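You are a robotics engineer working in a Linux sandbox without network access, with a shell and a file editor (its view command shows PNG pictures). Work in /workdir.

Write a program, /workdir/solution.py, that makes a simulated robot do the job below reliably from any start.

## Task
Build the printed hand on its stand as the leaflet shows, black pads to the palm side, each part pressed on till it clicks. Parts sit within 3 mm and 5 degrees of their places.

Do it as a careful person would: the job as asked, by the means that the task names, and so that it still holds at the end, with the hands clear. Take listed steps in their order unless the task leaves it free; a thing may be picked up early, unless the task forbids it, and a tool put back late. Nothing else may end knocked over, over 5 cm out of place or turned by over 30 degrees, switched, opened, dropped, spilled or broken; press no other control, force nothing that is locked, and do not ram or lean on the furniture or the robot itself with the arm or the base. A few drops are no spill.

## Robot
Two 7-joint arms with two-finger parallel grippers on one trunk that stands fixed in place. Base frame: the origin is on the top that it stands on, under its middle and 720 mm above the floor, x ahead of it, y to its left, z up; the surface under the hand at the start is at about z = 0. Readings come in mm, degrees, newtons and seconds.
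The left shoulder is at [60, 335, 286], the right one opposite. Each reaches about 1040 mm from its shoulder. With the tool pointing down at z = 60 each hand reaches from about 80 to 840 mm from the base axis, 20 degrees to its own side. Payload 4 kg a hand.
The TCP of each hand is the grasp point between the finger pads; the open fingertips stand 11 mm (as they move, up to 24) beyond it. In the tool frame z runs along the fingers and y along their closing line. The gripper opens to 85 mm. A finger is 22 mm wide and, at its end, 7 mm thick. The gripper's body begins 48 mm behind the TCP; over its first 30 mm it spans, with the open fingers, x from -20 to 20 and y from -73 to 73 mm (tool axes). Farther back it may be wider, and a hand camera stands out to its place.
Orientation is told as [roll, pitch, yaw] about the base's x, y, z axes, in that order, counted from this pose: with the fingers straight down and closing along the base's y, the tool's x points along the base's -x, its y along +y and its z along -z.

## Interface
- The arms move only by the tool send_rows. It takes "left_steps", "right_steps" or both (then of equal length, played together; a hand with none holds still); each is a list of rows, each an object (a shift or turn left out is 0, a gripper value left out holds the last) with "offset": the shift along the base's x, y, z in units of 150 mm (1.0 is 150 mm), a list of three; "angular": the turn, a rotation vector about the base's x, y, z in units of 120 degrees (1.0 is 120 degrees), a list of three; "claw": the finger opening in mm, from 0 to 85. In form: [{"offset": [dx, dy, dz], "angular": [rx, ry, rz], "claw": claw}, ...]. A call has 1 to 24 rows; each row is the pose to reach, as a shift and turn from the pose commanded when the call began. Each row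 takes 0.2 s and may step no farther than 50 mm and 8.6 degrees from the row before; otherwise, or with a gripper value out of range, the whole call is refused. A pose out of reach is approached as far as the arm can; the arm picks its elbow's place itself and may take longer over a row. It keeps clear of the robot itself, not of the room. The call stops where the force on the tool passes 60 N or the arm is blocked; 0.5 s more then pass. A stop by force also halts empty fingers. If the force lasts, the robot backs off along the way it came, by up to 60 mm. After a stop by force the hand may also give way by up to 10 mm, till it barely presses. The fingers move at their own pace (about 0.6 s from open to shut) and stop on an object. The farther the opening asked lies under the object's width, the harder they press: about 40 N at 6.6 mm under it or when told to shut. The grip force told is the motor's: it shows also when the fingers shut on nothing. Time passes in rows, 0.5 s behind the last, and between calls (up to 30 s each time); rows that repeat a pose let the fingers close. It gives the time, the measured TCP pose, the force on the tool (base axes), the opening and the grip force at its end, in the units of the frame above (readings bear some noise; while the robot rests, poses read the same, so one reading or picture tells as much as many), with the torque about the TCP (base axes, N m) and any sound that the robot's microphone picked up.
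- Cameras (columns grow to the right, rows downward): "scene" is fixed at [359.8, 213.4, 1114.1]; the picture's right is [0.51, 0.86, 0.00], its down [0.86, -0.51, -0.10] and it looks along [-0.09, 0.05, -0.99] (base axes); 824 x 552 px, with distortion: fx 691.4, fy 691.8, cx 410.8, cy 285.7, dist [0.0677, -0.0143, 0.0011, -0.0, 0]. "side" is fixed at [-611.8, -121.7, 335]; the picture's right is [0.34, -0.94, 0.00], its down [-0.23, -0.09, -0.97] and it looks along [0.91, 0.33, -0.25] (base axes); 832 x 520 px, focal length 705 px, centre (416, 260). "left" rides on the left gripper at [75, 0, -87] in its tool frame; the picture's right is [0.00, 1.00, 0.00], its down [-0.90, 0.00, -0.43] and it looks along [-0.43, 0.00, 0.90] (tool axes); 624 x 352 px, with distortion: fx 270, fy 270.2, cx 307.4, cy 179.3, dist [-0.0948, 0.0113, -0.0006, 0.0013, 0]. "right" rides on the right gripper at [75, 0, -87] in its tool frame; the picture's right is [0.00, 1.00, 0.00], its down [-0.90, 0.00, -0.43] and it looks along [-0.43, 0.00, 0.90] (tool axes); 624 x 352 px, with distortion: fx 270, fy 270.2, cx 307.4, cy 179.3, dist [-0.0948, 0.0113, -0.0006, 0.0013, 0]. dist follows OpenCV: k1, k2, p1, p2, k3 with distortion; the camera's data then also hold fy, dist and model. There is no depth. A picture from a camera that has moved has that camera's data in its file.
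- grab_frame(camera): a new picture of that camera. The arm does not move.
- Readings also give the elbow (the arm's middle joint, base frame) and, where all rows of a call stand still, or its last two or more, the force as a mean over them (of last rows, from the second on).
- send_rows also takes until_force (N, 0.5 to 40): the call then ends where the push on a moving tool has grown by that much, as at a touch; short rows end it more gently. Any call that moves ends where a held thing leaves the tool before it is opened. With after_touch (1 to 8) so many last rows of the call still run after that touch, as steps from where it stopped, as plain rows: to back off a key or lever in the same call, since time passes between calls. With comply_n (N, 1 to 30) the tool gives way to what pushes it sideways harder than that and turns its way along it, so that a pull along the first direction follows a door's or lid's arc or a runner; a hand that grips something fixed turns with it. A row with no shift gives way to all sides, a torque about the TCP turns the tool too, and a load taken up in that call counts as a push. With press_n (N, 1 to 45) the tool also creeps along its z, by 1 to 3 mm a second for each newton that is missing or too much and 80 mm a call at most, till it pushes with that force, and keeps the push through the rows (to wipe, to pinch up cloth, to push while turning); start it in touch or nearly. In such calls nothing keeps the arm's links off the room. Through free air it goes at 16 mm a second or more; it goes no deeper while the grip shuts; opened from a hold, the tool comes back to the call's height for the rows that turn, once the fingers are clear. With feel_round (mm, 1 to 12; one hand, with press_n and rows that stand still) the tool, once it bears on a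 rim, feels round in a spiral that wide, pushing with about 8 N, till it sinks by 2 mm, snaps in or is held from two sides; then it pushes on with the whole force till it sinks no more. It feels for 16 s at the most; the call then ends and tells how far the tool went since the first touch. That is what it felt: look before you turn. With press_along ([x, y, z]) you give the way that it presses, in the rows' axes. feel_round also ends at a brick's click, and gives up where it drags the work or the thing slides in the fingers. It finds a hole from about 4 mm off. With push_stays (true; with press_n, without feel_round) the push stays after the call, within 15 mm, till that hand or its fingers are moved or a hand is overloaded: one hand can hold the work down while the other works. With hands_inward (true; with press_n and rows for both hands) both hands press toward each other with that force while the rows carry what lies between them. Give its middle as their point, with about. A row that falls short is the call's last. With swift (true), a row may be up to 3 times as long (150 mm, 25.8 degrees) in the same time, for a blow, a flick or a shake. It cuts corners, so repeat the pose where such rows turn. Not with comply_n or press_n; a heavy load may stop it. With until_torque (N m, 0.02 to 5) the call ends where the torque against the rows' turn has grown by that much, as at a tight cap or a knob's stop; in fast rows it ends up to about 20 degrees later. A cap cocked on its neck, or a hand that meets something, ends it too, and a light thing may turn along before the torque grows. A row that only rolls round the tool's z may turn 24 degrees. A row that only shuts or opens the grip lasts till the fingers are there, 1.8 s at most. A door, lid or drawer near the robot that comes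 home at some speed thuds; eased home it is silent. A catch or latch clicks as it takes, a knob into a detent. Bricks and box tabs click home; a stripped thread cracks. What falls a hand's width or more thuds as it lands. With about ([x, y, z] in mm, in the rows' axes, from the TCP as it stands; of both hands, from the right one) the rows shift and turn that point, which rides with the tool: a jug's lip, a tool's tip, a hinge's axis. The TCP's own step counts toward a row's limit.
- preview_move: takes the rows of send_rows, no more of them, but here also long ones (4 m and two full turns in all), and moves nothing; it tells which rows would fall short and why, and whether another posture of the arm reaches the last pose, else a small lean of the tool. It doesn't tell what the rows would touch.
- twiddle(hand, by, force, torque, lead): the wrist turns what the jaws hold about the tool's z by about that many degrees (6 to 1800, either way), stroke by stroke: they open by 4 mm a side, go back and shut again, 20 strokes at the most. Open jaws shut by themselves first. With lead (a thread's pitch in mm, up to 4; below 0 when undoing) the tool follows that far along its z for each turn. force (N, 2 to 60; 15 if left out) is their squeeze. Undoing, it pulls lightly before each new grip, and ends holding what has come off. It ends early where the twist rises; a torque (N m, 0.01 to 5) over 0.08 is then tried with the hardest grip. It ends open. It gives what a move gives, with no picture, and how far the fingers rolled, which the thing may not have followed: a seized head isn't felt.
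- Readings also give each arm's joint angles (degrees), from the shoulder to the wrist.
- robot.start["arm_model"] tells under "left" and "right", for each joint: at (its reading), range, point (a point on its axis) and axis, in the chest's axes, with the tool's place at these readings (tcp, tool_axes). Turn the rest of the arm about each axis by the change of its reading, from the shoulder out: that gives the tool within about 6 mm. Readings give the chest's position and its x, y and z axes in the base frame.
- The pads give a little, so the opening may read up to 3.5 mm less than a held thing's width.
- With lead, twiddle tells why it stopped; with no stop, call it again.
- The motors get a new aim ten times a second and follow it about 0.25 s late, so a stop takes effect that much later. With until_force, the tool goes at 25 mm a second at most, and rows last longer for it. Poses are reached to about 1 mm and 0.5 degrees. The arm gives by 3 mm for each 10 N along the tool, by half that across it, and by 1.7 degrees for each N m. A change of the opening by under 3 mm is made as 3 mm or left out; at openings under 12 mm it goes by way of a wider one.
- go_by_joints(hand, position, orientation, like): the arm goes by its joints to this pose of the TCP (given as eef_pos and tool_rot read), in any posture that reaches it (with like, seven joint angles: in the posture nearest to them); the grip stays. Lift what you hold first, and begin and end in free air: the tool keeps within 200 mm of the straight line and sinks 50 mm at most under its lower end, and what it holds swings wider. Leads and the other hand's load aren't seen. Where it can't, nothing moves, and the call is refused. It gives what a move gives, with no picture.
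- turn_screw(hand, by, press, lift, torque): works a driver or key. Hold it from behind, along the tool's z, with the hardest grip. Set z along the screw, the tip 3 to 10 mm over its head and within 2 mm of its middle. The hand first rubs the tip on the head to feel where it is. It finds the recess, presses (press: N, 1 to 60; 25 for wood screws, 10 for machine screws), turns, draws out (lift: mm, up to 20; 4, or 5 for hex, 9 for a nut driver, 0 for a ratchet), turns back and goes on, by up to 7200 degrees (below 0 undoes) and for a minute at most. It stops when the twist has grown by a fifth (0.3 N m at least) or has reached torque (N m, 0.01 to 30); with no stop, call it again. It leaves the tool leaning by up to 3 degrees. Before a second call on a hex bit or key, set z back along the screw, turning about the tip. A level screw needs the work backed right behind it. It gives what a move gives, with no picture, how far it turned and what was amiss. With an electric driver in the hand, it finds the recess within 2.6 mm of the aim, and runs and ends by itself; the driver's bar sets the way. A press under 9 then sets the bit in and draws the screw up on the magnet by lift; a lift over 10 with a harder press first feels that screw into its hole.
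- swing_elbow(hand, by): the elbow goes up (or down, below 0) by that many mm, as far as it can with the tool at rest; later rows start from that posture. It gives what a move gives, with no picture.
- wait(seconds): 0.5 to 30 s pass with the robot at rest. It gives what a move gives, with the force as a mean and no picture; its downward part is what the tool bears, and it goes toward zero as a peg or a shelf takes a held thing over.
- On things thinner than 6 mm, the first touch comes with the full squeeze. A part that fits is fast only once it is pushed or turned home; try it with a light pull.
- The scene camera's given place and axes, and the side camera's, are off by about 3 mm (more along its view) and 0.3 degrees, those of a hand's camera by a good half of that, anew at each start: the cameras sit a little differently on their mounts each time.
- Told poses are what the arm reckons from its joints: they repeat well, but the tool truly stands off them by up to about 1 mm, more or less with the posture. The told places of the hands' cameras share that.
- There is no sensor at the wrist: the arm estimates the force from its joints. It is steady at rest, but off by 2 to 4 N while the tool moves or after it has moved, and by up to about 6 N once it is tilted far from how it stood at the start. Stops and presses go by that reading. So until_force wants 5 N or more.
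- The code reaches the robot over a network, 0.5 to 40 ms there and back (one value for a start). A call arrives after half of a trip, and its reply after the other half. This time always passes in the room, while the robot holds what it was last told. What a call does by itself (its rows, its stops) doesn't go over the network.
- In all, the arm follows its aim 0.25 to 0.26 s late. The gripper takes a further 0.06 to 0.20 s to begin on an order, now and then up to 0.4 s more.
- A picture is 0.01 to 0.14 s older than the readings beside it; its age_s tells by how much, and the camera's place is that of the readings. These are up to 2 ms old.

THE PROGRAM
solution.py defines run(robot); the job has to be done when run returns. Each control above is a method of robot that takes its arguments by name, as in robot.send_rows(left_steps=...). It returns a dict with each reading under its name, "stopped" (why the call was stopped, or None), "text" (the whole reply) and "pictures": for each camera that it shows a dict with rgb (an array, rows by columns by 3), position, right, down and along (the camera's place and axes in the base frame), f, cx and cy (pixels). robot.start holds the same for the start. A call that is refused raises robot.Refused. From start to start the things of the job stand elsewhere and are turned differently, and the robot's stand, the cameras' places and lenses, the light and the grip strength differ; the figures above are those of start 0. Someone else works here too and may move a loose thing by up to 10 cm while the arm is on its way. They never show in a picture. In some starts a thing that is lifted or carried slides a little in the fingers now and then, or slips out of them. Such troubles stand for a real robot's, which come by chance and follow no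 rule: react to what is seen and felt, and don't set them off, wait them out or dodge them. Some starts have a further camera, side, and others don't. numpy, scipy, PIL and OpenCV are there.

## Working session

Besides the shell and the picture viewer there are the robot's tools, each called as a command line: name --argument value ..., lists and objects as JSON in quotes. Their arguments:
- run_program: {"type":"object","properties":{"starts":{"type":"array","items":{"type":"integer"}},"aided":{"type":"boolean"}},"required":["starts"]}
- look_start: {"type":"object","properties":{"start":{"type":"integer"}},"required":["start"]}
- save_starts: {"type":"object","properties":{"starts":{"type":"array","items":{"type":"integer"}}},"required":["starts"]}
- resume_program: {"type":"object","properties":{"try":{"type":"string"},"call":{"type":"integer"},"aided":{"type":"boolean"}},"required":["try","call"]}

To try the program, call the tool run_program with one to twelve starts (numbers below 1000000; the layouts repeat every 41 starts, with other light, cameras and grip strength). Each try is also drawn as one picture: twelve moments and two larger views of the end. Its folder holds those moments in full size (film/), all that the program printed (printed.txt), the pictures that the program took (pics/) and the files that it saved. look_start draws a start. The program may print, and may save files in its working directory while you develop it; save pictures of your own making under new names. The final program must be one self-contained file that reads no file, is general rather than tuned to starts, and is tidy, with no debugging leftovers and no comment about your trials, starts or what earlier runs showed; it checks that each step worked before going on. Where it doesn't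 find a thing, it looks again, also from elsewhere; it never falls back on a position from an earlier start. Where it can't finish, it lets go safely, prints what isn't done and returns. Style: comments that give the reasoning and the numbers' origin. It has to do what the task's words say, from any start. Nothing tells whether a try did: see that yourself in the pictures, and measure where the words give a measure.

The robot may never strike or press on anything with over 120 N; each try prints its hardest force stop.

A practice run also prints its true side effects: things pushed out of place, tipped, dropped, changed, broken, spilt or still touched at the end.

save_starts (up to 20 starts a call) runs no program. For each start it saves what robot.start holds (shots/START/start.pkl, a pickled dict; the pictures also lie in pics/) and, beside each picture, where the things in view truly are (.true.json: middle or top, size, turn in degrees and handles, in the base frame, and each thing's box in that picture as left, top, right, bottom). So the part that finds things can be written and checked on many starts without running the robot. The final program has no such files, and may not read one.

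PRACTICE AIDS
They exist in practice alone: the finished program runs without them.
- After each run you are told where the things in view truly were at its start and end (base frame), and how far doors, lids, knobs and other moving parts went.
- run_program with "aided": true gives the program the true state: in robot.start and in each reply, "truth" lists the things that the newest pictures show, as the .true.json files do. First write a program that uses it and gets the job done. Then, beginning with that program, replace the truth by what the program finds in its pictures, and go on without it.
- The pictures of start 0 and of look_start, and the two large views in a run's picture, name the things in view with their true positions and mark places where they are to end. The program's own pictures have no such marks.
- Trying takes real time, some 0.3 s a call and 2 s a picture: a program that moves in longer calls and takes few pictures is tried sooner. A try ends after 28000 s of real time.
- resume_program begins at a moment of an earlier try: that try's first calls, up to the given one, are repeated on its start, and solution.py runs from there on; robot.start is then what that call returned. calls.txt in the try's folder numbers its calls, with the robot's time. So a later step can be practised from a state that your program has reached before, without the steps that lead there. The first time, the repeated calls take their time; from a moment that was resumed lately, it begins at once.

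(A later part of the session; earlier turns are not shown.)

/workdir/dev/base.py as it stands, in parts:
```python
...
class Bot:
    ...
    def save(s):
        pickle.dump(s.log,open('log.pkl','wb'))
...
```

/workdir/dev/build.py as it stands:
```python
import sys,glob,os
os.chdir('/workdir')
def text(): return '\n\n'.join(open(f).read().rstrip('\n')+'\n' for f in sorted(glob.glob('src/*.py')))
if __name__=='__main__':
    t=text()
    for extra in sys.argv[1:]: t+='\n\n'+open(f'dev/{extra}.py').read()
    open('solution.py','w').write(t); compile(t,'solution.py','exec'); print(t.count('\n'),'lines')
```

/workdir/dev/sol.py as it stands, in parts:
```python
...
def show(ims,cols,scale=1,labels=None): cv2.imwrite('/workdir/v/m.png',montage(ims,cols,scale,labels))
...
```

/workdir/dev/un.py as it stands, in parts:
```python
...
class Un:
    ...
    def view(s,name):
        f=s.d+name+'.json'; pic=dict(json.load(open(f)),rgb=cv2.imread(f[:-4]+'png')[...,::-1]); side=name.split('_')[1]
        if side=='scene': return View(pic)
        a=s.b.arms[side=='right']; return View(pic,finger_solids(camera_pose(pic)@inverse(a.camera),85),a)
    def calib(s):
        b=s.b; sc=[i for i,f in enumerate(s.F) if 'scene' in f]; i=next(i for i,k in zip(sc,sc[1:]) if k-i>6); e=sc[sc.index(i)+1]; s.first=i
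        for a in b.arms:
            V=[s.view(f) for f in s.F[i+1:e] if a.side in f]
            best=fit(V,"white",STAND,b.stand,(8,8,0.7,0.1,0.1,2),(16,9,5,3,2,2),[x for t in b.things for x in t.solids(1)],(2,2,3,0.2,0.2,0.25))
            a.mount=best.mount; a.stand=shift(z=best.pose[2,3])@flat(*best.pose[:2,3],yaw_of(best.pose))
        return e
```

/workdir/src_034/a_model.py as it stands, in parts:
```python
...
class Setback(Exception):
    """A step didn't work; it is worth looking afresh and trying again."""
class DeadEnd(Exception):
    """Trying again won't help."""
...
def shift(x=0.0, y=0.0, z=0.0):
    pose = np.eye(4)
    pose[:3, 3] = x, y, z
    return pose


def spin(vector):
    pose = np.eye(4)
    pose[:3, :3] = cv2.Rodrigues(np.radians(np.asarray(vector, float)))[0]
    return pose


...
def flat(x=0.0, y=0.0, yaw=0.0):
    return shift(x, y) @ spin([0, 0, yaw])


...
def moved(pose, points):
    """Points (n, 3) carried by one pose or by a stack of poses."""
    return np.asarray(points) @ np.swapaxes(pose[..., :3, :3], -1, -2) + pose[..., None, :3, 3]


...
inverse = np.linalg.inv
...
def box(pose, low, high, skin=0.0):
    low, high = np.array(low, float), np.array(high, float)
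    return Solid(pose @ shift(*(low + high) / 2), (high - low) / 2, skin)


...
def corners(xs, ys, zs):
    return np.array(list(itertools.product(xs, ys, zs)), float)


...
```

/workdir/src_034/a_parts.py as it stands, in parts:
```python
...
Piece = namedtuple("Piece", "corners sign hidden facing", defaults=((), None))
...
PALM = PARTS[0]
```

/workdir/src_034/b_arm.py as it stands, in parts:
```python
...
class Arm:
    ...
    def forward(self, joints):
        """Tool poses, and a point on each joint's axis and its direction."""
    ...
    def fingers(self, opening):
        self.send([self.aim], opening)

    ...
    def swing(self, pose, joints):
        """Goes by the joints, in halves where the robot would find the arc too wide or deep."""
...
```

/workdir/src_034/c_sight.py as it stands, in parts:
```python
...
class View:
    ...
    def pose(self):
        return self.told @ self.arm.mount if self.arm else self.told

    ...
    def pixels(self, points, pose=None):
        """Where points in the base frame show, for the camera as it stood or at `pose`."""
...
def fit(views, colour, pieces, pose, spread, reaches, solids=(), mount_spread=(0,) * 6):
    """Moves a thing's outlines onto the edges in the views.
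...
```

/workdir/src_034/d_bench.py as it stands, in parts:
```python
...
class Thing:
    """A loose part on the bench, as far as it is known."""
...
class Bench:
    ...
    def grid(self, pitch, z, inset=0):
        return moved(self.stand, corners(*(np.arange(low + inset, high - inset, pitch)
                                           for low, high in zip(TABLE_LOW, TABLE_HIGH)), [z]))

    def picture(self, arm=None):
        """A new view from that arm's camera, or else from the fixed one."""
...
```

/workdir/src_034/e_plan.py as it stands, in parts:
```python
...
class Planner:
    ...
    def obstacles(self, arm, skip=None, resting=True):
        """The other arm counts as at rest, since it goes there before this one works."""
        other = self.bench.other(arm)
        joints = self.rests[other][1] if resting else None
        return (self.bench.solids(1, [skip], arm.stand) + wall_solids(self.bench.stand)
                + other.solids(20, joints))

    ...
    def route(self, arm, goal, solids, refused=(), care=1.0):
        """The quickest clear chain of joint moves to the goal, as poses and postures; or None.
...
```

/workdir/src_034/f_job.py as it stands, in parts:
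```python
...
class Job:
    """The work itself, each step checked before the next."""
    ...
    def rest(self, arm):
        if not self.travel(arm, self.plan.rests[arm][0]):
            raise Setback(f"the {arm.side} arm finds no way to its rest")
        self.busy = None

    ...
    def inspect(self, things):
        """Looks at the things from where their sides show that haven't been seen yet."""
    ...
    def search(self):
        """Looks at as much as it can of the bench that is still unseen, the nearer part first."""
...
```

View /workdir/v/m.png

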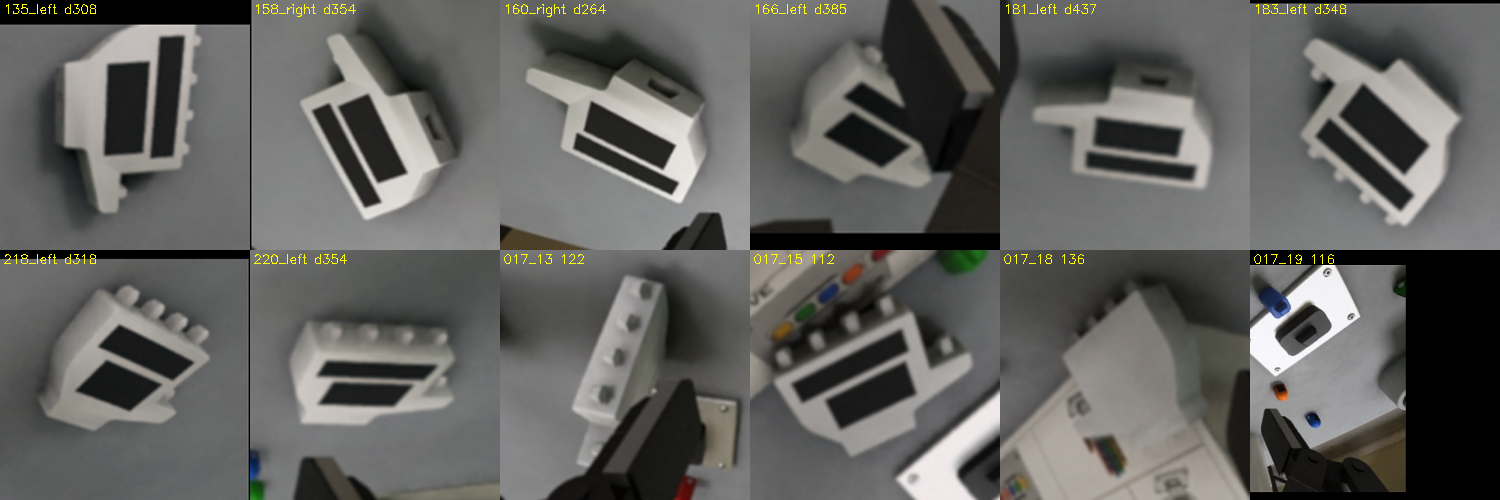

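```bash
cd /workdir/dev; export OMP_NUM_THREADS=1 OPENBLAS_NUM_THREADS=1; cat > t_p2.py <<'E'
from un import *
u=Un('034_start36912'); u.calib(); c=np.array([377,490,13.])
V=[u.view(f) for f in ('135_left','158_right','160_right','183_left','218_left','220_left')]
pad=[Piece(corners((-38,38),[-13.5],(60,77)),-1,facing=(0,-1,0))]
best=min((fit(V,'white',pad,shift(*c)@flat(yaw=y)@spin([-90,0,0])@shift(-14,0,-47),(4,4,1,1,1,6),(9,5,3,2)) for y in range(0,360,15)),key=attrgetter('missed'))
print(six(best.pose),best.missed,moved(best.pose,[(14,0,47)])); P=best.pose; np.save('p36912.npy',P)
k=5; x,z=np.meshgrid(np.arange(-60,90,1/k),np.arange(100,-10,-1/k)); ims=[]
for v in V[1:5]:
    px=v.pixels(moved(P,np.dstack([x,np.full_like(x,-13),z]).reshape(-1,3))).reshape(*x.shape,2).astype(np.float32)
    im=np.clip(cv2.remap(v.rgb[...,::-1].copy(),px,None,cv2.INTER_CUBIC)*1.3,0,255).astype(np.uint8)
    for a in range(0,150,10):
        for b in range(0,110,10): cv2.circle(im,(a*k,b*k),1+(a==60)+(b==100),(0,0,255),-1)
    ims.append(im)
show(ims,2)
E
python t_p2.py; cat slips.py | head -20
```

```text
[351.84 449.64  12.63 -89.1   11.17 -11.05] 0.05008944543828264 [[376.92 491.78  12.91]]
from rp import *
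for d in sorted(glob.glob('/workdir/runs/0*')):
    if not os.path.exists(d+'/log.pkl') or '_PALM=' in open(d+'/solution.py').read() or d.split('/')[-1]<'010': continue
    L=pickle.load(open(d+'/log.pkl','rb'))
    for i,e in enumerate(L):
        if isinstance(e[3],dict) and 'left the tool' in str(e[3].get('stopped')):
            s='left' if 'left hand' in e[3]['stopped'] else 'right'; p=np.array(e[3][s+'_eef_pos']); name=e[5][s][4]
            q=next(x[3] for x in L[i-1::-1] if isinstance(x[3],dict) and s+'_eef_pos' in x[3])
            T=next((x[3]['T'][TN[name]] for x in L[i+2:] if x[1]=='grab_frame' and TN[name] in x[3]['T']),None) if name else None
            if T: print(d[-11:],e[1][:2],name,'dt%.1f'%(e[3]['clock']-q['clock']),'went%.0f'%length(p-q[s+'_eef_pos']),'z%.0f'%p[2],'roll%.0f'%length((p-T['centre'])[:2]),T.get('tilt',0))
```

View /workdir/v/m.png

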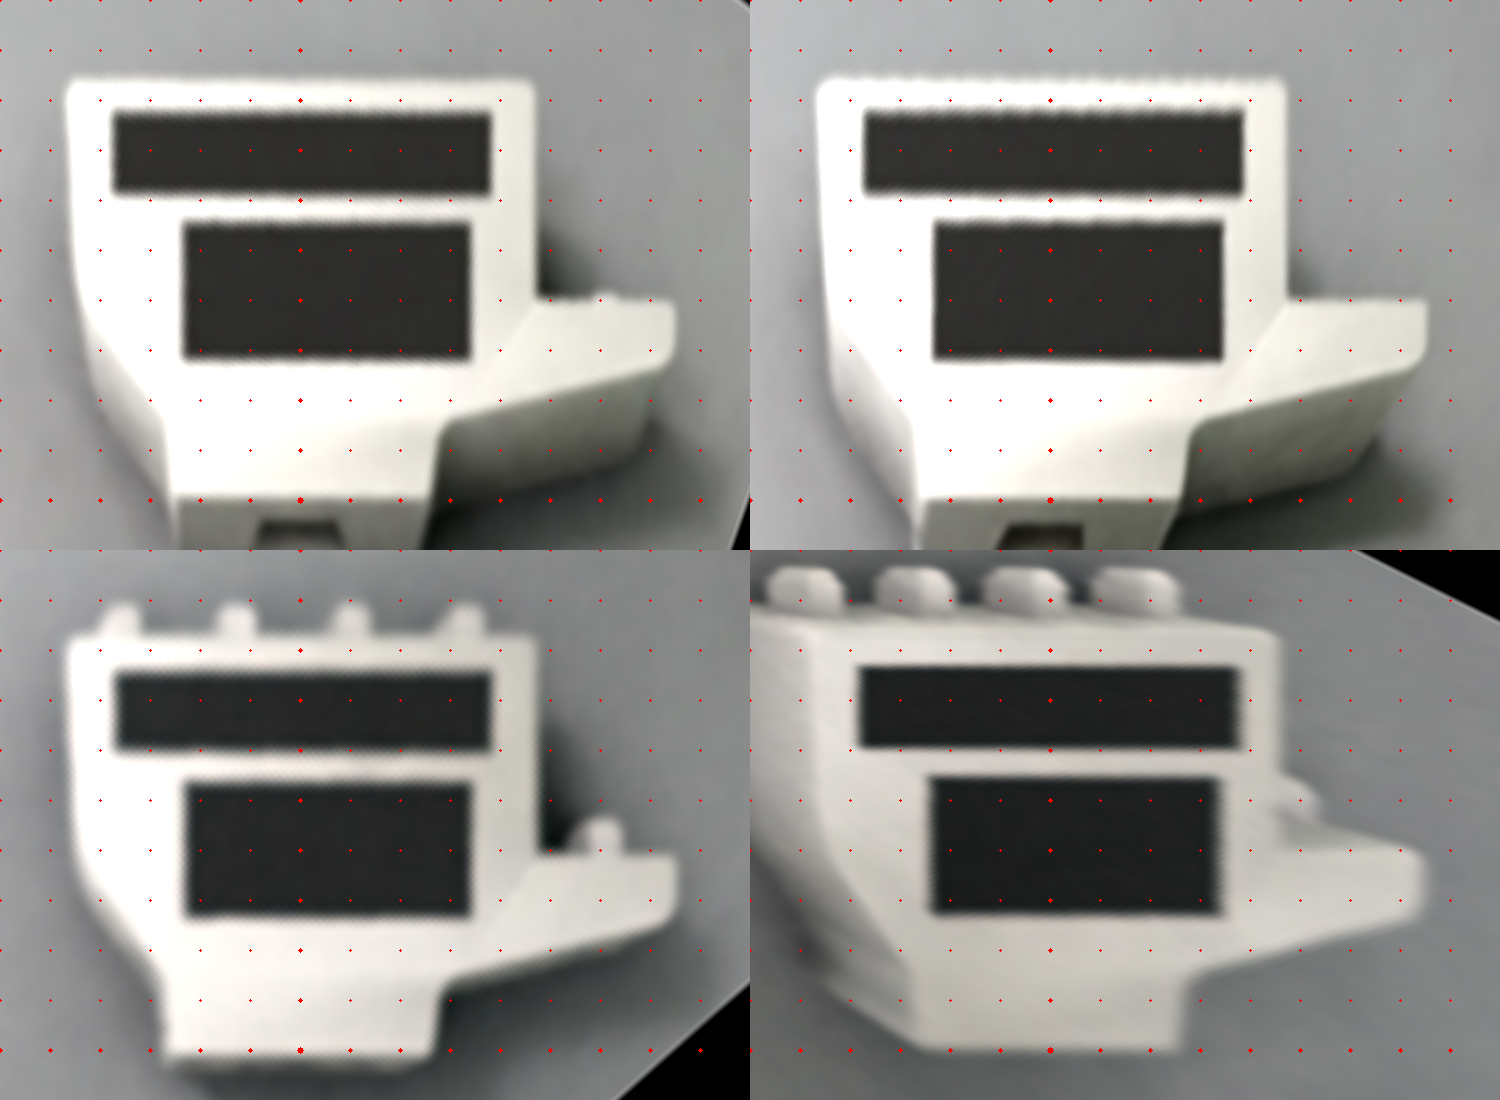

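```bash
cd /workdir/dev; export OMP_NUM_THREADS=1 OPENBLAS_NUM_THREADS=1
python slips.py | tail -14; sed -n '/    # Moving/,$p' ../src/b_arm.py
```

```text
015_start14 go short green link dt4.4 went369 z449 roll139 91
015_start17 go short blue link dt0.7 went0 z132 roll1 0
018_start21 go thumb tip dt1.3 went61 z118 roll20 90
018_start21 go short blue link dt2.4 went164 z195 roll37 91
018_start22 go long green link dt1.9 went71 z149 roll26 91
018_start27 se palm dt1.1 went52 z134 roll22 0
018_start54 se long orange link dt1.4 went56 z97 roll2 0
018_start56 go thumb link dt2.7 went75 z162 roll2 0
018_start56 go short yellow link dt4.7 went203 z181 roll326 92
_start32813 go long green link dt4.2 went247 z194 roll245 91
_start32813 go orange fingertip dt1.5 went84 z120 roll123 90
_start32821 se palm dt1.2 went52 z135 roll11 0
_start32821 go thumb link dt4.9 went75 z140 roll5 0
_start32821 go orange fingertip dt3.1 went208 z82 roll136 90
    # Moving.

    def line(self, goal, start=None, step=ROW_MM):
        start = self.aim if start is None else start
        rows = max(length((goal - start)[:3, 3]) / step,
                   length(spin_of(goal @ inverse(start))) / ROW_DEGREES, 1)
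        return [between(start, goal, k) for k in np.linspace(0, 1, int(np.ceil(rows)) + 1)[1:]]

    def send(self, poses, opening=None, **options):
        """Runs through the poses, one a row. Tells why it ended early, if it did."""
        for first in range(0, len(poses), 24):
            rows = [{"offset": ((pose - self.aim)[:3, 3] / 150).tolist(),
                     "angular": (spin_of(pose @ inverse(self.aim)) / 120).tolist()}
                    for pose in poses[first:first + 24]]
            if opening is not None:
                rows[0]["claw"] = float(opening)
            reply = self.robot.send_rows(**{self.side + "_steps": rows}, **options)
            self.read(reply)
            ended = reply["stopped"] or next((key for key in reply if "out of reach" in key), None)
            last = poses[first:first + 24][-1]
            if ended or "press_n" in options:
                self.aim = self.pose
                return ended
            if length((last - self.pose)[:3, 3]) > 4:   # after a press, the arm's give is lost
                last = self.pose
            # Each move ends some 0.4 mm off by chance. Leaning a little towards the readings
            # averages that out, and with it what was lost of the aim at the last stop.
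            if last is not self.aim:
                self.aim = between(last, self.pose, 0.3)
        return None

    def move(self, poses, opening=None):
        ended = self.send(poses, opening)
        if ended:
            raise Setback(ended)

    def touch(self, goal, force, step=5):
        """Goes slowly towards the goal; tells whether it met something on the way."""
        ended = self.send(self.line(goal, step=step), until_force=force)
        if ended and "as much as was asked" not in ended:
            raise Setback(ended)
        return bool(ended)

    def press(self, force, seconds, **options):
        """Pushes straight down, whichever way the tool leans."""
        return self.send([self.aim] * round(seconds * 5), press_n=force, press_along=[0, 0, -1],
                         **options)

    def fingers(self, opening):
        self.send([self.aim], opening)

    def holding(self):
        """Fingers that are told to shut close up as soon as the part is gone."""
        return self.held is not None and self.opening > 5

    def clicked(self):
        return any("snap" in sound or "click" in sound for sound in self.sounds)

    def swing(self, pose, joints):
        """Goes by the joints, in halves where the robot would find the arc too wide or deep."""
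        postures = np.linspace(self.joints, joints, 9)
        tools = self.forward(postures)[0]
        places = tools[:, :3, 3]
        if (length(places - np.linspace(places[0], places[-1], 9)).max() > 160
                or places[:, 2].min() < places[[0, -1], 2].min() - 35):
            self.swing(tools[4], postures[4])
            return self.swing(pose, joints)
        turned = Rotation.from_matrix((pose @ DOWN)[:3, :3]).as_euler("xyz", degrees=True)
        reply = self.robot.go_by_joints(hand=self.side, position=pose[:3, 3].tolist(),
                                        orientation=turned.tolist(), like=joints.tolist())
        self.read(reply)
        self.aim = self.pose
        if reply["stopped"]:
            raise Setback(reply["stopped"])
        self.aim = between(pose, self.pose, 0.3)
```

```bash
cd /workdir; cat > dev/pdrop.py <<'E'
# ---- forced palm drops (practice only)
_carry=Job.carry; _drops=[]
def _palm(j,arm):
    for c in (None,arm): j.bench.picture(c)
    return _S.T['white palm']
def _carry2(j,arm,pose):
    g=np.random.default_rng(_S.n+int(abs(arm.pose[0,3]*100))); part=arm.held
    if _S.tag=='press_on' and part is PALM and len(_drops)<_MAX:
        goal=pose@inverse(arm.hold); route=j.plan.route(arm,goal,j.plan.obstacles(arm,resting=False))
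        if not route: return _carry(j,arm,pose)
        k=min(g.integers(len(route)),g.integers(len(route)))
        for p,q in route[:k]: arm.swing(p,q)
        q=arm.joints+g.uniform(0.05,0.8)*(route[k][1]-arm.joints); arm.swing(arm.forward(q[None])[0][0]@spin([g.uniform(-7,7),g.uniform(-5,5),0]),q)
        arm.fingers(part.width+10); arm.fingers(0); _drops.append(1); _p('DROPPED',arm.pose[:3,3],_palm(j,arm)); _after(j,arm); raise Setback('dropped')
    _carry(j,arm,pose)
Job.carry=_carry2
_MAX=4
def _after(j,arm): pass
E
cat > dev/pdata.py <<'E'
def _after(j,arm):
    b=j.bench; j.rest(arm); t=_palm(j,arm); _p('LANDED',t)
    if t['tilt']<10: return
    c=np.array(t['centre']); th=Thing('white',shift(*c[:2]),PALM); th.solids=lambda skin:[box(th.pose,(-70,-70,0),(70,70,t['foot_top_z'][1]),3)]
    th.extent=lambda s:c+corners((-45,45),(-45,45),[10]); b.things.append(th)
    def look(a=None): v=b.picture(a); th.eyes.append(v.pose[:3,3])
    b.look=look
    for _ in range(7): j.inspect([th])
    b.unseen=b.grid(40,15,20)
    for _ in range(3): j.search()
    b.picture(); raise DeadEnd('data')
E
python dev/build.py hook pdrop pdata
```

```text
2039 lines
```

run_program --starts '[41000,41003,41005,41008,41014,41020,41022,41026,41033,41039]' --aided true

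```text
start 41000: the program ran to its end; ended at 308 s after 113 calls; force stops 0; side effects: none; picture: runs/035_start41000/film.png
truly, at the start (base frame, mm): white palm middle [518.0, 511.0, 47.0], turned -157.0 degrees; long yellow link middle [209.0, -182.0, 21.0], turned -134.0 degrees; long green link middle [430.0, 159.0, 25.0], turned 125.0 degrees; long blue link middle [251.0, 248.0, 26.0], turned 81.0 degrees; long orange link middle [187.0, -37.0, 24.0], turned 19.0 degrees; red thumb link middle [437.0, 356.0, 22.0], turned 140.0 degrees; short yellow link middle [371.0, 452.0, 16.0], turned -134.0 degrees; short green link middle [123.0, 75.0, 18.0], turned -20.0 degrees; short blue link middle [291.0, 88.0, 19.0], turned 54.0 degrees; short orange link middle [223.0, -8.0, 18.0], turned 95.0 degrees; red thumb tip middle [194.0, 79.0, 15.0], turned 107.0 degrees; yellow fingertip middle [-30.0, -108.0, 12.0], turned 102.0 degrees; green fingertip middle [371.0, 367.0, 13.0], turned 154.0 degrees; blue fingertip middle [498.0, 251.0, 13.0], turned 42.0 degrees; orange fingertip middle [191.0, 166.0, 13.0], turned 18.0 degrees; leaflet middle [552.0, 79.0, 133.0], turned -139.0 degrees
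truly, at the end (base frame, mm): white palm middle [446.0, 222.0, 13.0], turned -174.0 degrees; long yellow link middle [209.0, -182.0, 21.0], turned -134.0 degrees; long green link middle [425.0, 113.0, 25.0], turned 171.0 degrees; long blue link middle [251.0, 248.0, 26.0], turned 81.0 degrees; long orange link middle [187.0, -37.0, 24.0], turned 19.0 degrees; red thumb link middle [437.0, 356.0, 22.0], turned 140.0 degrees; short yellow link middle [371.0, 452.0, 16.0], turned -134.0 degrees; short green link middle [123.0, 75.0, 18.0], turned -20.0 degrees; short blue link middle [291.0, 88.0, 19.0], turned 54.0 degrees; short orange link middle [223.0, -8.0, 18.0], turned 95.0 degrees; red thumb tip middle [194.0, 79.0, 15.0], turned 107.0 degrees; yellow fingertip middle [-30.0, -108.0, 12.0], turned 102.0 degrees; green fingertip middle [371.0, 367.0, 13.0], turned 154.0 degrees; blue fingertip middle [535.0, 261.0, 13.0], turned -62.0 degrees; orange fingertip middle [191.0, 166.0, 13.0], turned 18.0 degrees
Stopped: data.
Not pressed on: palm, thumb link, thumb tip, long yellow link, long orange link, long green link, long blue link, short yellow link, short orange link, short green link, short blue link, yellow fingertip, orange fingertip, green fingertip, blue fingertip.
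built 0 clock 307.6 real 499 cpu 92

start 41003: the program ran to its end; ended at 334 s after 130 calls; force stops 0; side effects: none; picture: runs/035_start41003/film.png
truly, at the start (base frame, mm): white palm middle [192.0, 68.0, 47.0], turned 20.0 degrees; long yellow link middle [174.0, -213.0, 21.0], turned 4.0 degrees; long green link middle [494.0, -30.0, 25.0], turned -34.0 degrees; long blue link middle [243.0, -706.0, 26.0], turned -170.0 degrees; long orange link middle [112.0, -553.0, 24.0], turned 85.0 degrees; red thumb link middle [229.0, -123.0, 22.0], turned -63.0 degrees; short yellow link middle [85.0, -124.0, 16.0], turned 149.0 degrees; short green link middle [324.0, -374.0, 18.0], turned -43.0 degrees; short blue link middle [248.0, -365.0, 19.0], turned 65.0 degrees; short orange link middle [366.0, -429.0, 18.0], turned 180.0 degrees; red thumb tip middle [353.0, -292.0, 15.0], turned 158.0 degrees; yellow fingertip middle [287.0, -416.0, 12.0], turned -124.0 degrees; green fingertip middle [397.0, -38.0, 13.0], turned 2.0 degrees; blue fingertip middle [388.0, -153.0, 13.0], turned -109.0 degrees; orange fingertip middle [413.0, 170.0, 13.0], turned 106.0 degrees; leaflet middle [524.0, -372.0, 133.0], turned -90.0 degrees
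truly, at the end (base frame, mm): white palm middle [303.0, -149.0, 18.0], turned 24.0 degrees; long yellow link middle [174.0, -213.0, 21.0], turned 4.0 degrees; long green link middle [494.0, -30.0, 25.0], turned -34.0 degrees; long blue link middle [243.0, -706.0, 26.0], turned -170.0 degrees; long orange link middle [112.0, -553.0, 24.0], turned 85.0 degrees; red thumb link middle [229.0, -123.0, 22.0], turned -63.0 degrees; short yellow link middle [85.0, -124.0, 16.0], turned 149.0 degrees; short green link middle [324.0, -374.0, 18.0], turned -43.0 degrees; short blue link middle [248.0, -365.0, 19.0], turned 65.0 degrees; short orange link middle [366.0, -429.0, 18.0], turned 180.0 degrees; red thumb tip middle [353.0, -292.0, 15.0], turned 158.0 degrees; yellow fingertip middle [287.0, -416.0, 12.0], turned -124.0 degrees; green fingertip middle [397.0, -38.0, 13.0], turned 2.0 degrees; blue fingertip middle [388.0, -153.0, 13.0], turned -109.0 degrees; orange fingertip middle [413.0, 170.0, 13.0], turned 106.0 degrees
Stopped: data.
Not pressed on: palm, thumb link, thumb tip, long yellow link, long orange link, long green link, long blue link, short yellow link, short orange link, short green link, short blue link, yellow fingertip, orange fingertip, green fingertip, blue fingertip.
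built 0 clock 333.7 real 492 cpu 73

start 41005: the program ran to its end; ended at 273 s after 106 calls; force stops 0; side effects: none; picture: runs/035_start41005/film.png
truly, at the start (base frame, mm): white palm middle [505.0, 181.0, 47.0], turned -114.0 degrees; long yellow link middle [198.0, -267.0, 21.0], turned -15.0 degrees; long green link middle [381.0, -211.0, 25.0], turned 47.0 degrees; long blue link middle [293.0, -408.0, 26.0], turned -62.0 degrees; long orange link middle [372.0, -332.0, 24.0], turned 3.0 degrees; red thumb link middle [235.0, 35.0, 22.0], turned 10.0 degrees; short yellow link middle [122.0, 85.0, 16.0], turned 129.0 degrees; short green link middle [241.0, -474.0, 18.0], turned 119.0 degrees; short blue link middle [265.0, -259.0, 19.0], turned -84.0 degrees; short orange link middle [390.0, -458.0, 18.0], turned -53.0 degrees; red thumb tip middle [215.0, -398.0, 15.0], turned 120.0 degrees; yellow fingertip middle [187.0, -505.0, 12.0], turned -99.0 degrees; green fingertip middle [387.0, -124.0, 13.0], turned 152.0 degrees; blue fingertip middle [194.0, 217.0, 13.0], turned -62.0 degrees; orange fingertip middle [202.0, -350.0, 13.0], turned -93.0 degrees; leaflet middle [540.0, -268.0, 133.0], turned -90.0 degrees
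truly, at the end (base frame, mm): white palm middle [565.0, 136.0, 13.0], turned -23.0 degrees; long yellow link middle [198.0, -267.0, 21.0], turned -15.0 degrees; long green link middle [381.0, -211.0, 25.0], turned 47.0 degrees; long blue link middle [293.0, -408.0, 26.0], turned -62.0 degrees; long orange link middle [372.0, -332.0, 24.0], turned 3.0 degrees; red thumb link middle [235.0, 35.0, 22.0], turned 10.0 degrees; short yellow link middle [122.0, 85.0, 16.0], turned 129.0 degrees; short green link middle [241.0, -474.0, 18.0], turned 119.0 degrees; short blue link middle [265.0, -259.0, 19.0], turned -84.0 degrees; short orange link middle [390.0, -458.0, 18.0], turned -53.0 degrees; red thumb tip middle [215.0, -398.0, 15.0], turned 120.0 degrees; yellow fingertip middle [187.0, -505.0, 12.0], turned -99.0 degrees; green fingertip middle [387.0, -124.0, 13.0], turned 152.0 degrees; blue fingertip middle [194.0, 217.0, 13.0], turned -62.0 degrees; orange fingertip middle [202.0, -350.0, 13.0], turned -93.0 degrees
Stopped: data.
Not pressed on: palm, thumb link, thumb tip, long yellow link, long orange link, long green link, long blue link, short yellow link, short orange link, short green link, short blue link, yellow fingertip, orange fingertip, green fingertip, blue fingertip.
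built 0 clock 273.2 real 437 cpu 65

start 41008: the program ran to its end; ended at 266 s after 106 calls; force stops 0; side effects: none; picture: runs/035_start41008/film.png
truly, at the start (base frame, mm): white palm middle [198.0, 704.0, 47.0], turned 118.0 degrees; long yellow link middle [293.0, 362.0, 21.0], turned 126.0 degrees; long green link middle [316.0, 581.0, 25.0], turned 73.0 degrees; long blue link middle [174.0, -126.0, 26.0], turned 62.0 degrees; long orange link middle [394.0, -147.0, 24.0], turned -33.0 degrees; red thumb link middle [344.0, 366.0, 22.0], turned 85.0 degrees; short yellow link middle [214.0, 432.0, 16.0], turned 56.0 degrees; short green link middle [231.0, -233.0, 18.0], turned -52.0 degrees; short blue link middle [251.0, -162.0, 19.0], turned 62.0 degrees; short orange link middle [349.0, 236.0, 18.0], turned 140.0 degrees; red thumb tip middle [316.0, 53.0, 15.0], turned 79.0 degrees; yellow fingertip middle [345.0, 162.0, 12.0], turned 27.0 degrees; green fingertip middle [231.0, 363.0, 13.0], turned -73.0 degrees; blue fingertip middle [334.0, 283.0, 13.0], turned -167.0 degrees; orange fingertip middle [137.0, 411.0, 13.0], turned -52.0 degrees; leaflet middle [499.0, 219.0, 133.0], turned -85.0 degrees
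truly, at the end (base frame, mm): white palm middle [342.0, 687.0, 13.0], turned 68.0 degrees; long yellow link middle [293.0, 362.0, 21.0], turned 126.0 degrees; long green link middle [316.0, 581.0, 25.0], turned 73.0 degrees; long blue link middle [174.0, -126.0, 26.0], turned 62.0 degrees; long orange link middle [394.0, -147.0, 24.0], turned -33.0 degrees; red thumb link middle [344.0, 366.0, 22.0], turned 85.0 degrees; short yellow link middle [214.0, 432.0, 16.0], turned 56.0 degrees; short green link middle [231.0, -233.0, 18.0], turned -52.0 degrees; short blue link middle [251.0, -162.0, 19.0], turned 62.0 degrees; short orange link middle [349.0, 236.0, 18.0], turned 140.0 degrees; red thumb tip middle [316.0, 53.0, 15.0], turned 79.0 degrees; yellow fingertip middle [345.0, 162.0, 12.0], turned 27.0 degrees; green fingertip middle [231.0, 363.0, 13.0], turned -73.0 degrees; blue fingertip middle [334.0, 283.0, 13.0], turned -167.0 degrees; orange fingertip middle [137.0, 411.0, 13.0], turned -52.0 degrees
Stopped: data.
Not pressed on: palm, thumb link, thumb tip, long yellow link, long orange link, long green link, long blue link, short yellow link, short orange link, short green link, short blue link, yellow fingertip, orange fingertip, green fingertip, blue fingertip.
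built 0 clock 266.2 real 394 cpu 60

start 41014: the program ran to its end; ended at 469 s after 166 calls; force stops 0; side effects: none; picture: runs/035_start41014/film.png
truly, at the start (base frame, mm): white palm middle [240.0, 455.0, 47.0], turned -13.0 degrees; long yellow link middle [99.0, -77.0, 21.0], turned 29.0 degrees; long green link middle [637.0, 276.0, 25.0], turned -51.0 degrees; long blue link middle [415.0, 181.0, 26.0], turned 103.0 degrees; long orange link middle [231.0, 45.0, 24.0], turned 15.0 degrees; red thumb link middle [422.0, 452.0, 22.0], turned -18.0 degrees; short yellow link middle [543.0, 258.0, 16.0], turned 155.0 degrees; short green link middle [124.0, 126.0, 18.0], turned 30.0 degrees; short blue link middle [-16.0, 76.0, 19.0], turned -40.0 degrees; short orange link middle [49.0, -231.0, 18.0], turned -177.0 degrees; red thumb tip middle [74.0, 203.0, 15.0], turned 14.0 degrees; yellow fingertip middle [252.0, 298.0, 12.0], turned -92.0 degrees; green fingertip middle [147.0, 171.0, 13.0], turned 84.0 degrees; blue fingertip middle [498.0, 306.0, 13.0], turned -117.0 degrees; orange fingertip middle [368.0, 91.0, 13.0], turned 36.0 degrees; leaflet middle [481.0, -4.0, 133.0], turned -138.0 degrees
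truly, at the end (base frame, mm): white palm middle [345.0, 309.0, 56.0], turned -106.0 degrees; long yellow link middle [99.0, -77.0, 21.0], turned 29.0 degrees; long green link middle [637.0, 276.0, 25.0], turned -51.0 degrees; long blue link middle [415.0, 181.0, 26.0], turned 103.0 degrees; long orange link middle [231.0, 45.0, 24.0], turned 15.0 degrees; red thumb link middle [422.0, 452.0, 22.0], turned -18.0 degrees; short yellow link middle [543.0, 258.0, 16.0], turned 155.0 degrees; short green link middle [124.0, 126.0, 18.0], turned 30.0 degrees; short blue link middle [-16.0, 76.0, 19.0], turned -40.0 degrees; short orange link middle [49.0, -231.0, 18.0], turned -177.0 degrees; red thumb tip middle [74.0, 203.0, 15.0], turned 14.0 degrees; yellow fingertip middle [252.0, 298.0, 12.0], turned -92.0 degrees; green fingertip middle [147.0, 171.0, 13.0], turned 84.0 degrees; blue fingertip middle [498.0, 306.0, 13.0], turned -117.0 degrees; orange fingertip middle [368.0, 91.0, 13.0], turned 36.0 degrees; tape roll middle [266.0, -450.0, 562.0], turned -135.0 degrees
Setback: dropped.
Setback: dropped.
Stopped: data.
Not pressed on: palm, thumb link, thumb tip, long yellow link, long orange link, long green link, long blue link, short yellow link, short orange link, short green link, short blue link, yellow fingertip, orange fingertip, green fingertip, blue fingertip.
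built 0 clock 468.7 real 676 cpu 128

start 41020: the program ran to its end; ended at 313 s after 120 calls; force stops 0; side effects: none; picture: runs/035_start41020/film.png
truly, at the start (base frame, mm): white palm middle [481.0, 150.0, 47.0], turned -110.0 degrees; long yellow link middle [239.0, -435.0, 21.0], turned 72.0 degrees; long green link middle [95.0, -7.0, 25.0], turned -160.0 degrees; long blue link middle [292.0, -291.0, 26.0], turned 99.0 degrees; long orange link middle [338.0, -401.0, 24.0], turned 30.0 degrees; red thumb link middle [300.0, 182.0, 22.0], turned 162.0 degrees; short yellow link middle [160.0, -122.0, 16.0], turned -64.0 degrees; short green link middle [203.0, -361.0, 18.0], turned -57.0 degrees; short blue link middle [424.0, -576.0, 19.0], turned 63.0 degrees; short orange link middle [182.0, -224.0, 18.0], turned 64.0 degrees; red thumb tip middle [167.0, -534.0, 15.0], turned -127.0 degrees; yellow fingertip middle [340.0, -242.0, 12.0], turned -49.0 degrees; green fingertip middle [392.0, -311.0, 13.0], turned -70.0 degrees; blue fingertip middle [270.0, 88.0, 13.0], turned 171.0 degrees; orange fingertip middle [394.0, -193.0, 13.0], turned 118.0 degrees; leaflet middle [543.0, -241.0, 133.0], turned -89.0 degrees
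truly, at the end (base frame, mm): white palm middle [467.0, 28.0, 13.0], turned -133.0 degrees; long yellow link middle [239.0, -435.0, 21.0], turned 72.0 degrees; long green link middle [95.0, -7.0, 25.0], turned -160.0 degrees; long blue link middle [292.0, -291.0, 26.0], turned 99.0 degrees; long orange link middle [338.0, -401.0, 24.0], turned 30.0 degrees; red thumb link middle [300.0, 182.0, 22.0], turned 162.0 degrees; short yellow link middle [160.0, -122.0, 16.0], turned -64.0 degrees; short green link middle [203.0, -361.0, 18.0], turned -57.0 degrees; short blue link middle [424.0, -576.0, 19.0], turned 63.0 degrees; short orange link middle [182.0, -224.0, 18.0], turned 64.0 degrees; red thumb tip middle [167.0, -534.0, 15.0], turned -127.0 degrees; yellow fingertip middle [340.0, -242.0, 12.0], turned -49.0 degrees; green fingertip middle [392.0, -311.0, 13.0], turned -70.0 degrees; blue fingertip middle [270.0, 88.0, 13.0], turned 171.0 degrees; orange fingertip middle [394.0, -193.0, 13.0], turned 118.0 degrees
Stopped: data.
Not pressed on: palm, thumb link, thumb tip, long yellow link, long orange link, long green link, long blue link, short yellow link, short orange link, short green link, short blue link, yellow fingertip, orange fingertip, green fingertip, blue fingertip.
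built 0 clock 313.1 real 465 cpu 62

start 41022: the program ran to its end; ended at 276 s after 108 calls; force stops 0; side effects: none; picture: runs/035_start41022/film.png
truly, at the start (base frame, mm): white palm middle [97.0, 160.0, 47.0], turned 92.0 degrees; long yellow link middle [265.0, -225.0, 21.0], turned 149.0 degrees; long green link middle [421.0, 263.0, 25.0], turned -104.0 degrees; long blue link middle [258.0, -280.0, 26.0], turned -18.0 degrees; long orange link middle [209.0, -244.0, 24.0], turned 95.0 degrees; red thumb link middle [183.0, 24.0, 22.0], turned -52.0 degrees; short yellow link middle [137.0, -29.0, 16.0], turned 91.0 degrees; short green link middle [38.0, -466.0, 18.0], turned 118.0 degrees; short blue link middle [49.0, -80.0, 19.0], turned 102.0 degrees; short orange link middle [223.0, -358.0, 18.0], turned 130.0 degrees; red thumb tip middle [355.0, -291.0, 15.0], turned 84.0 degrees; yellow fingertip middle [97.0, -452.0, 12.0], turned 41.0 degrees; green fingertip middle [125.0, -161.0, 13.0], turned 120.0 degrees; blue fingertip middle [143.0, 112.0, 13.0], turned 111.0 degrees; orange fingertip middle [48.0, -131.0, 13.0], turned 42.0 degrees; leaflet middle [505.0, -54.0, 133.0], turned -83.0 degrees
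truly, at the end (base frame, mm): white palm middle [219.0, 201.0, 13.0], turned 111.0 degrees; long yellow link middle [265.0, -225.0, 21.0], turned 149.0 degrees; long green link middle [421.0, 263.0, 25.0], turned -104.0 degrees; long blue link middle [258.0, -280.0, 26.0], turned -18.0 degrees; long orange link middle [209.0, -244.0, 24.0], turned 95.0 degrees; red thumb link middle [183.0, 24.0, 22.0], turned -52.0 degrees; short yellow link middle [137.0, -29.0, 16.0], turned 91.0 degrees; short green link middle [38.0, -466.0, 18.0], turned 118.0 degrees; short blue link middle [49.0, -80.0, 19.0], turned 102.0 degrees; short orange link middle [223.0, -358.0, 18.0], turned 130.0 degrees; red thumb tip middle [355.0, -291.0, 15.0], turned 84.0 degrees; yellow fingertip middle [97.0, -452.0, 12.0], turned 41.0 degrees; green fingertip middle [125.0, -161.0, 13.0], turned 120.0 degrees; blue fingertip middle [143.0, 112.0, 13.0], turned 111.0 degrees; orange fingertip middle [48.0, -131.0, 13.0], turned 42.0 degrees
Stopped: data.
Not pressed on: palm, thumb link, thumb tip, long yellow link, long orange link, long green link, long blue link, short yellow link, short orange link, short green link, short blue link, yellow fingertip, orange fingertip, green fingertip, blue fingertip.
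built 0 clock 276.1 real 433 cpu 58

start 41026: the program ran to its end; ended at 401 s after 149 calls; force stops 0; side effects: none; picture: runs/035_start41026/film.png
truly, at the start (base frame, mm): white palm middle [273.0, 470.0, 47.0], turned -55.0 degrees; long yellow link middle [90.0, -196.0, 21.0], turned -116.0 degrees; long green link middle [531.0, 383.0, 25.0], turned -37.0 degrees; long blue link middle [165.0, 81.0, 26.0], turned -34.0 degrees; long orange link middle [128.0, -134.0, 24.0], turned -127.0 degrees; red thumb link middle [353.0, 179.0, 22.0], turned -137.0 degrees; short yellow link middle [218.0, 329.0, 16.0], turned 90.0 degrees; short green link middle [229.0, 32.0, 18.0], turned -75.0 degrees; short blue link middle [13.0, -248.0, 19.0], turned 45.0 degrees; short orange link middle [16.0, -150.0, 18.0], turned -65.0 degrees; red thumb tip middle [-57.0, -123.0, 15.0], turned -155.0 degrees; yellow fingertip middle [-98.0, 16.0, 12.0], turned -149.0 degrees; green fingertip middle [131.0, 241.0, 13.0], turned 42.0 degrees; blue fingertip middle [326.0, 106.0, 13.0], turned -123.0 degrees; orange fingertip middle [155.0, -46.0, 13.0], turned -105.0 degrees; leaflet middle [433.0, -20.0, 133.0], turned -141.0 degrees
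truly, at the end (base frame, mm): white palm middle [175.0, 392.0, 13.0], turned -126.0 degrees; long yellow link middle [90.0, -196.0, 21.0], turned -116.0 degrees; long green link middle [531.0, 383.0, 25.0], turned -37.0 degrees; long blue link middle [152.0, 31.0, 26.0], turned -30.0 degrees; long orange link middle [128.0, -134.0, 24.0], turned -127.0 degrees; red thumb link middle [353.0, 179.0, 22.0], turned -137.0 degrees; short yellow link middle [218.0, 329.0, 16.0], turned 90.0 degrees; short green link middle [229.0, 32.0, 18.0], turned -75.0 degrees; short blue link middle [13.0, -248.0, 19.0], turned 45.0 degrees; short orange link middle [16.0, -150.0, 18.0], turned -65.0 degrees; red thumb tip middle [-57.0, -123.0, 15.0], turned -155.0 degrees; yellow fingertip middle [-98.0, 16.0, 12.0], turned -149.0 degrees; green fingertip middle [131.0, 241.0, 13.0], turned 42.0 degrees; blue fingertip middle [326.0, 106.0, 13.0], turned -123.0 degrees; orange fingertip middle [155.0, -46.0, 13.0], turned -105.0 degrees; leaflet middle [433.0, -20.0, 133.0], turned -141.0 degrees
Stopped: data.
Not pressed on: palm, thumb link, thumb tip, long yellow link, long orange link, long green link, long blue link, short yellow link, short orange link, short green link, short blue link, yellow fingertip, orange fingertip, green fingertip, blue fingertip.
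built 0 clock 401.1 real 571 cpu 86

start 41033: the program ran to its end; ended at 262 s after 97 calls; force stops 0; side effects: none; picture: runs/035_start41033/film.png
truly, at the start (base frame, mm): white palm middle [197.0, -21.0, 47.0], turned -125.0 degrees; long yellow link middle [425.0, -579.0, 21.0], turned 129.0 degrees; long green link middle [210.0, -95.0, 25.0], turned 67.0 degrees; long blue link middle [375.0, -343.0, 26.0], turned -7.0 degrees; long orange link middle [589.0, -472.0, 24.0], turned 21.0 degrees; red thumb link middle [250.0, -389.0, 22.0], turned -26.0 degrees; short yellow link middle [211.0, -361.0, 16.0], turned 119.0 degrees; short green link middle [467.0, -298.0, 18.0], turned -95.0 degrees; short blue link middle [277.0, -533.0, 19.0], turned -164.0 degrees; short orange link middle [513.0, -546.0, 18.0], turned 111.0 degrees; red thumb tip middle [406.0, -247.0, 15.0], turned 115.0 degrees; yellow fingertip middle [361.0, -429.0, 12.0], turned -64.0 degrees; green fingertip middle [114.0, -192.0, 13.0], turned -74.0 degrees; blue fingertip middle [75.0, 13.0, 13.0], turned 139.0 degrees; orange fingertip middle [62.0, -84.0, 13.0], turned -15.0 degrees; leaflet middle [528.0, -156.0, 133.0], turned -49.0 degrees
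truly, at the end (base frame, mm): white palm middle [330.0, -200.0, 18.0], turned -143.0 degrees; long yellow link middle [425.0, -579.0, 21.0], turned 129.0 degrees; long green link middle [210.0, -95.0, 25.0], turned 67.0 degrees; long blue link middle [375.0, -343.0, 26.0], turned -7.0 degrees; long orange link middle [589.0, -472.0, 24.0], turned 21.0 degrees; red thumb link middle [250.0, -389.0, 22.0], turned -26.0 degrees; short yellow link middle [211.0, -361.0, 16.0], turned 119.0 degrees; short green link middle [467.0, -298.0, 18.0], turned -95.0 degrees; short blue link middle [277.0, -533.0, 19.0], turned -164.0 degrees; short orange link middle [513.0, -546.0, 18.0], turned 111.0 degrees; red thumb tip middle [406.0, -247.0, 15.0], turned 115.0 degrees; yellow fingertip middle [361.0, -429.0, 12.0], turned -64.0 degrees; green fingertip middle [114.0, -192.0, 13.0], turned -74.0 degrees; blue fingertip middle [75.0, 13.0, 13.0], turned 139.0 degrees; orange fingertip middle [62.0, -84.0, 13.0], turned -15.0 degrees
Stopped: data.
Not pressed on: palm, thumb link, thumb tip, long yellow link, long orange link, long green link, long blue link, short yellow link, short orange link, short green link, short blue link, yellow fingertip, orange fingertip, green fingertip, blue fingertip.
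built 0 clock 261.9 real 412 cpu 63

start 41039: the program ran to its end; ended at 280 s after 108 calls; force stops 0; side effects: none; picture: runs/035_start41039/film.png
truly, at the start (base frame, mm): white palm middle [477.0, 156.0, 47.0], turned 15.0 degrees; long yellow link middle [115.0, -79.0, 21.0], turned 67.0 degrees; long green link middle [230.0, 120.0, 25.0], turned -107.0 degrees; long blue link middle [295.0, -271.0, 26.0], turned 139.0 degrees; long orange link middle [381.0, -259.0, 24.0], turned 58.0 degrees; red thumb link middle [147.0, -166.0, 22.0], turned -27.0 degrees; short yellow link middle [265.0, 50.0, 16.0], turned -131.0 degrees; short green link middle [221.0, -436.0, 18.0], turned -133.0 degrees; short blue link middle [276.0, -345.0, 19.0], turned -6.0 degrees; short orange link middle [196.0, -290.0, 18.0], turned -35.0 degrees; red thumb tip middle [272.0, -601.0, 15.0], turned 30.0 degrees; yellow fingertip middle [192.0, -488.0, 12.0], turned -8.0 degrees; green fingertip middle [239.0, -271.0, 13.0], turned 89.0 degrees; blue fingertip middle [385.0, -141.0, 13.0], turned 166.0 degrees; orange fingertip middle [263.0, 167.0, 13.0], turned 6.0 degrees; leaflet middle [562.0, -207.0, 133.0], turned -76.0 degrees
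truly, at the end (base frame, mm): white palm middle [381.0, -42.0, 13.0], turned 15.0 degrees; long yellow link middle [115.0, -79.0, 21.0], turned 67.0 degrees; long green link middle [230.0, 120.0, 25.0], turned -107.0 degrees; long blue link middle [295.0, -271.0, 26.0], turned 139.0 degrees; long orange link middle [381.0, -259.0, 24.0], turned 58.0 degrees; red thumb link middle [147.0, -166.0, 22.0], turned -27.0 degrees; short yellow link middle [265.0, 50.0, 16.0], turned -131.0 degrees; short green link middle [221.0, -436.0, 18.0], turned -133.0 degrees; short blue link middle [276.0, -345.0, 19.0], turned -6.0 degrees; short orange link middle [196.0, -290.0, 18.0], turned -35.0 degrees; red thumb tip middle [272.0, -601.0, 15.0], turned 30.0 degrees; yellow fingertip middle [192.0, -488.0, 12.0], turned -8.0 degrees; green fingertip middle [239.0, -271.0, 13.0], turned 89.0 degrees; blue fingertip middle [385.0, -141.0, 13.0], turned 166.0 degrees; orange fingertip middle [263.0, 167.0, 13.0], turned 6.0 degrees
Stopped: data.
Not pressed on: palm, thumb link, thumb tip, long yellow link, long orange link, long green link, long blue link, short yellow link, short orange link, short green link, short blue link, yellow fingertip, orange fingertip, green fingertip, blue fingertip.
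built 0 clock 280.4 real 431 cpu 63
```

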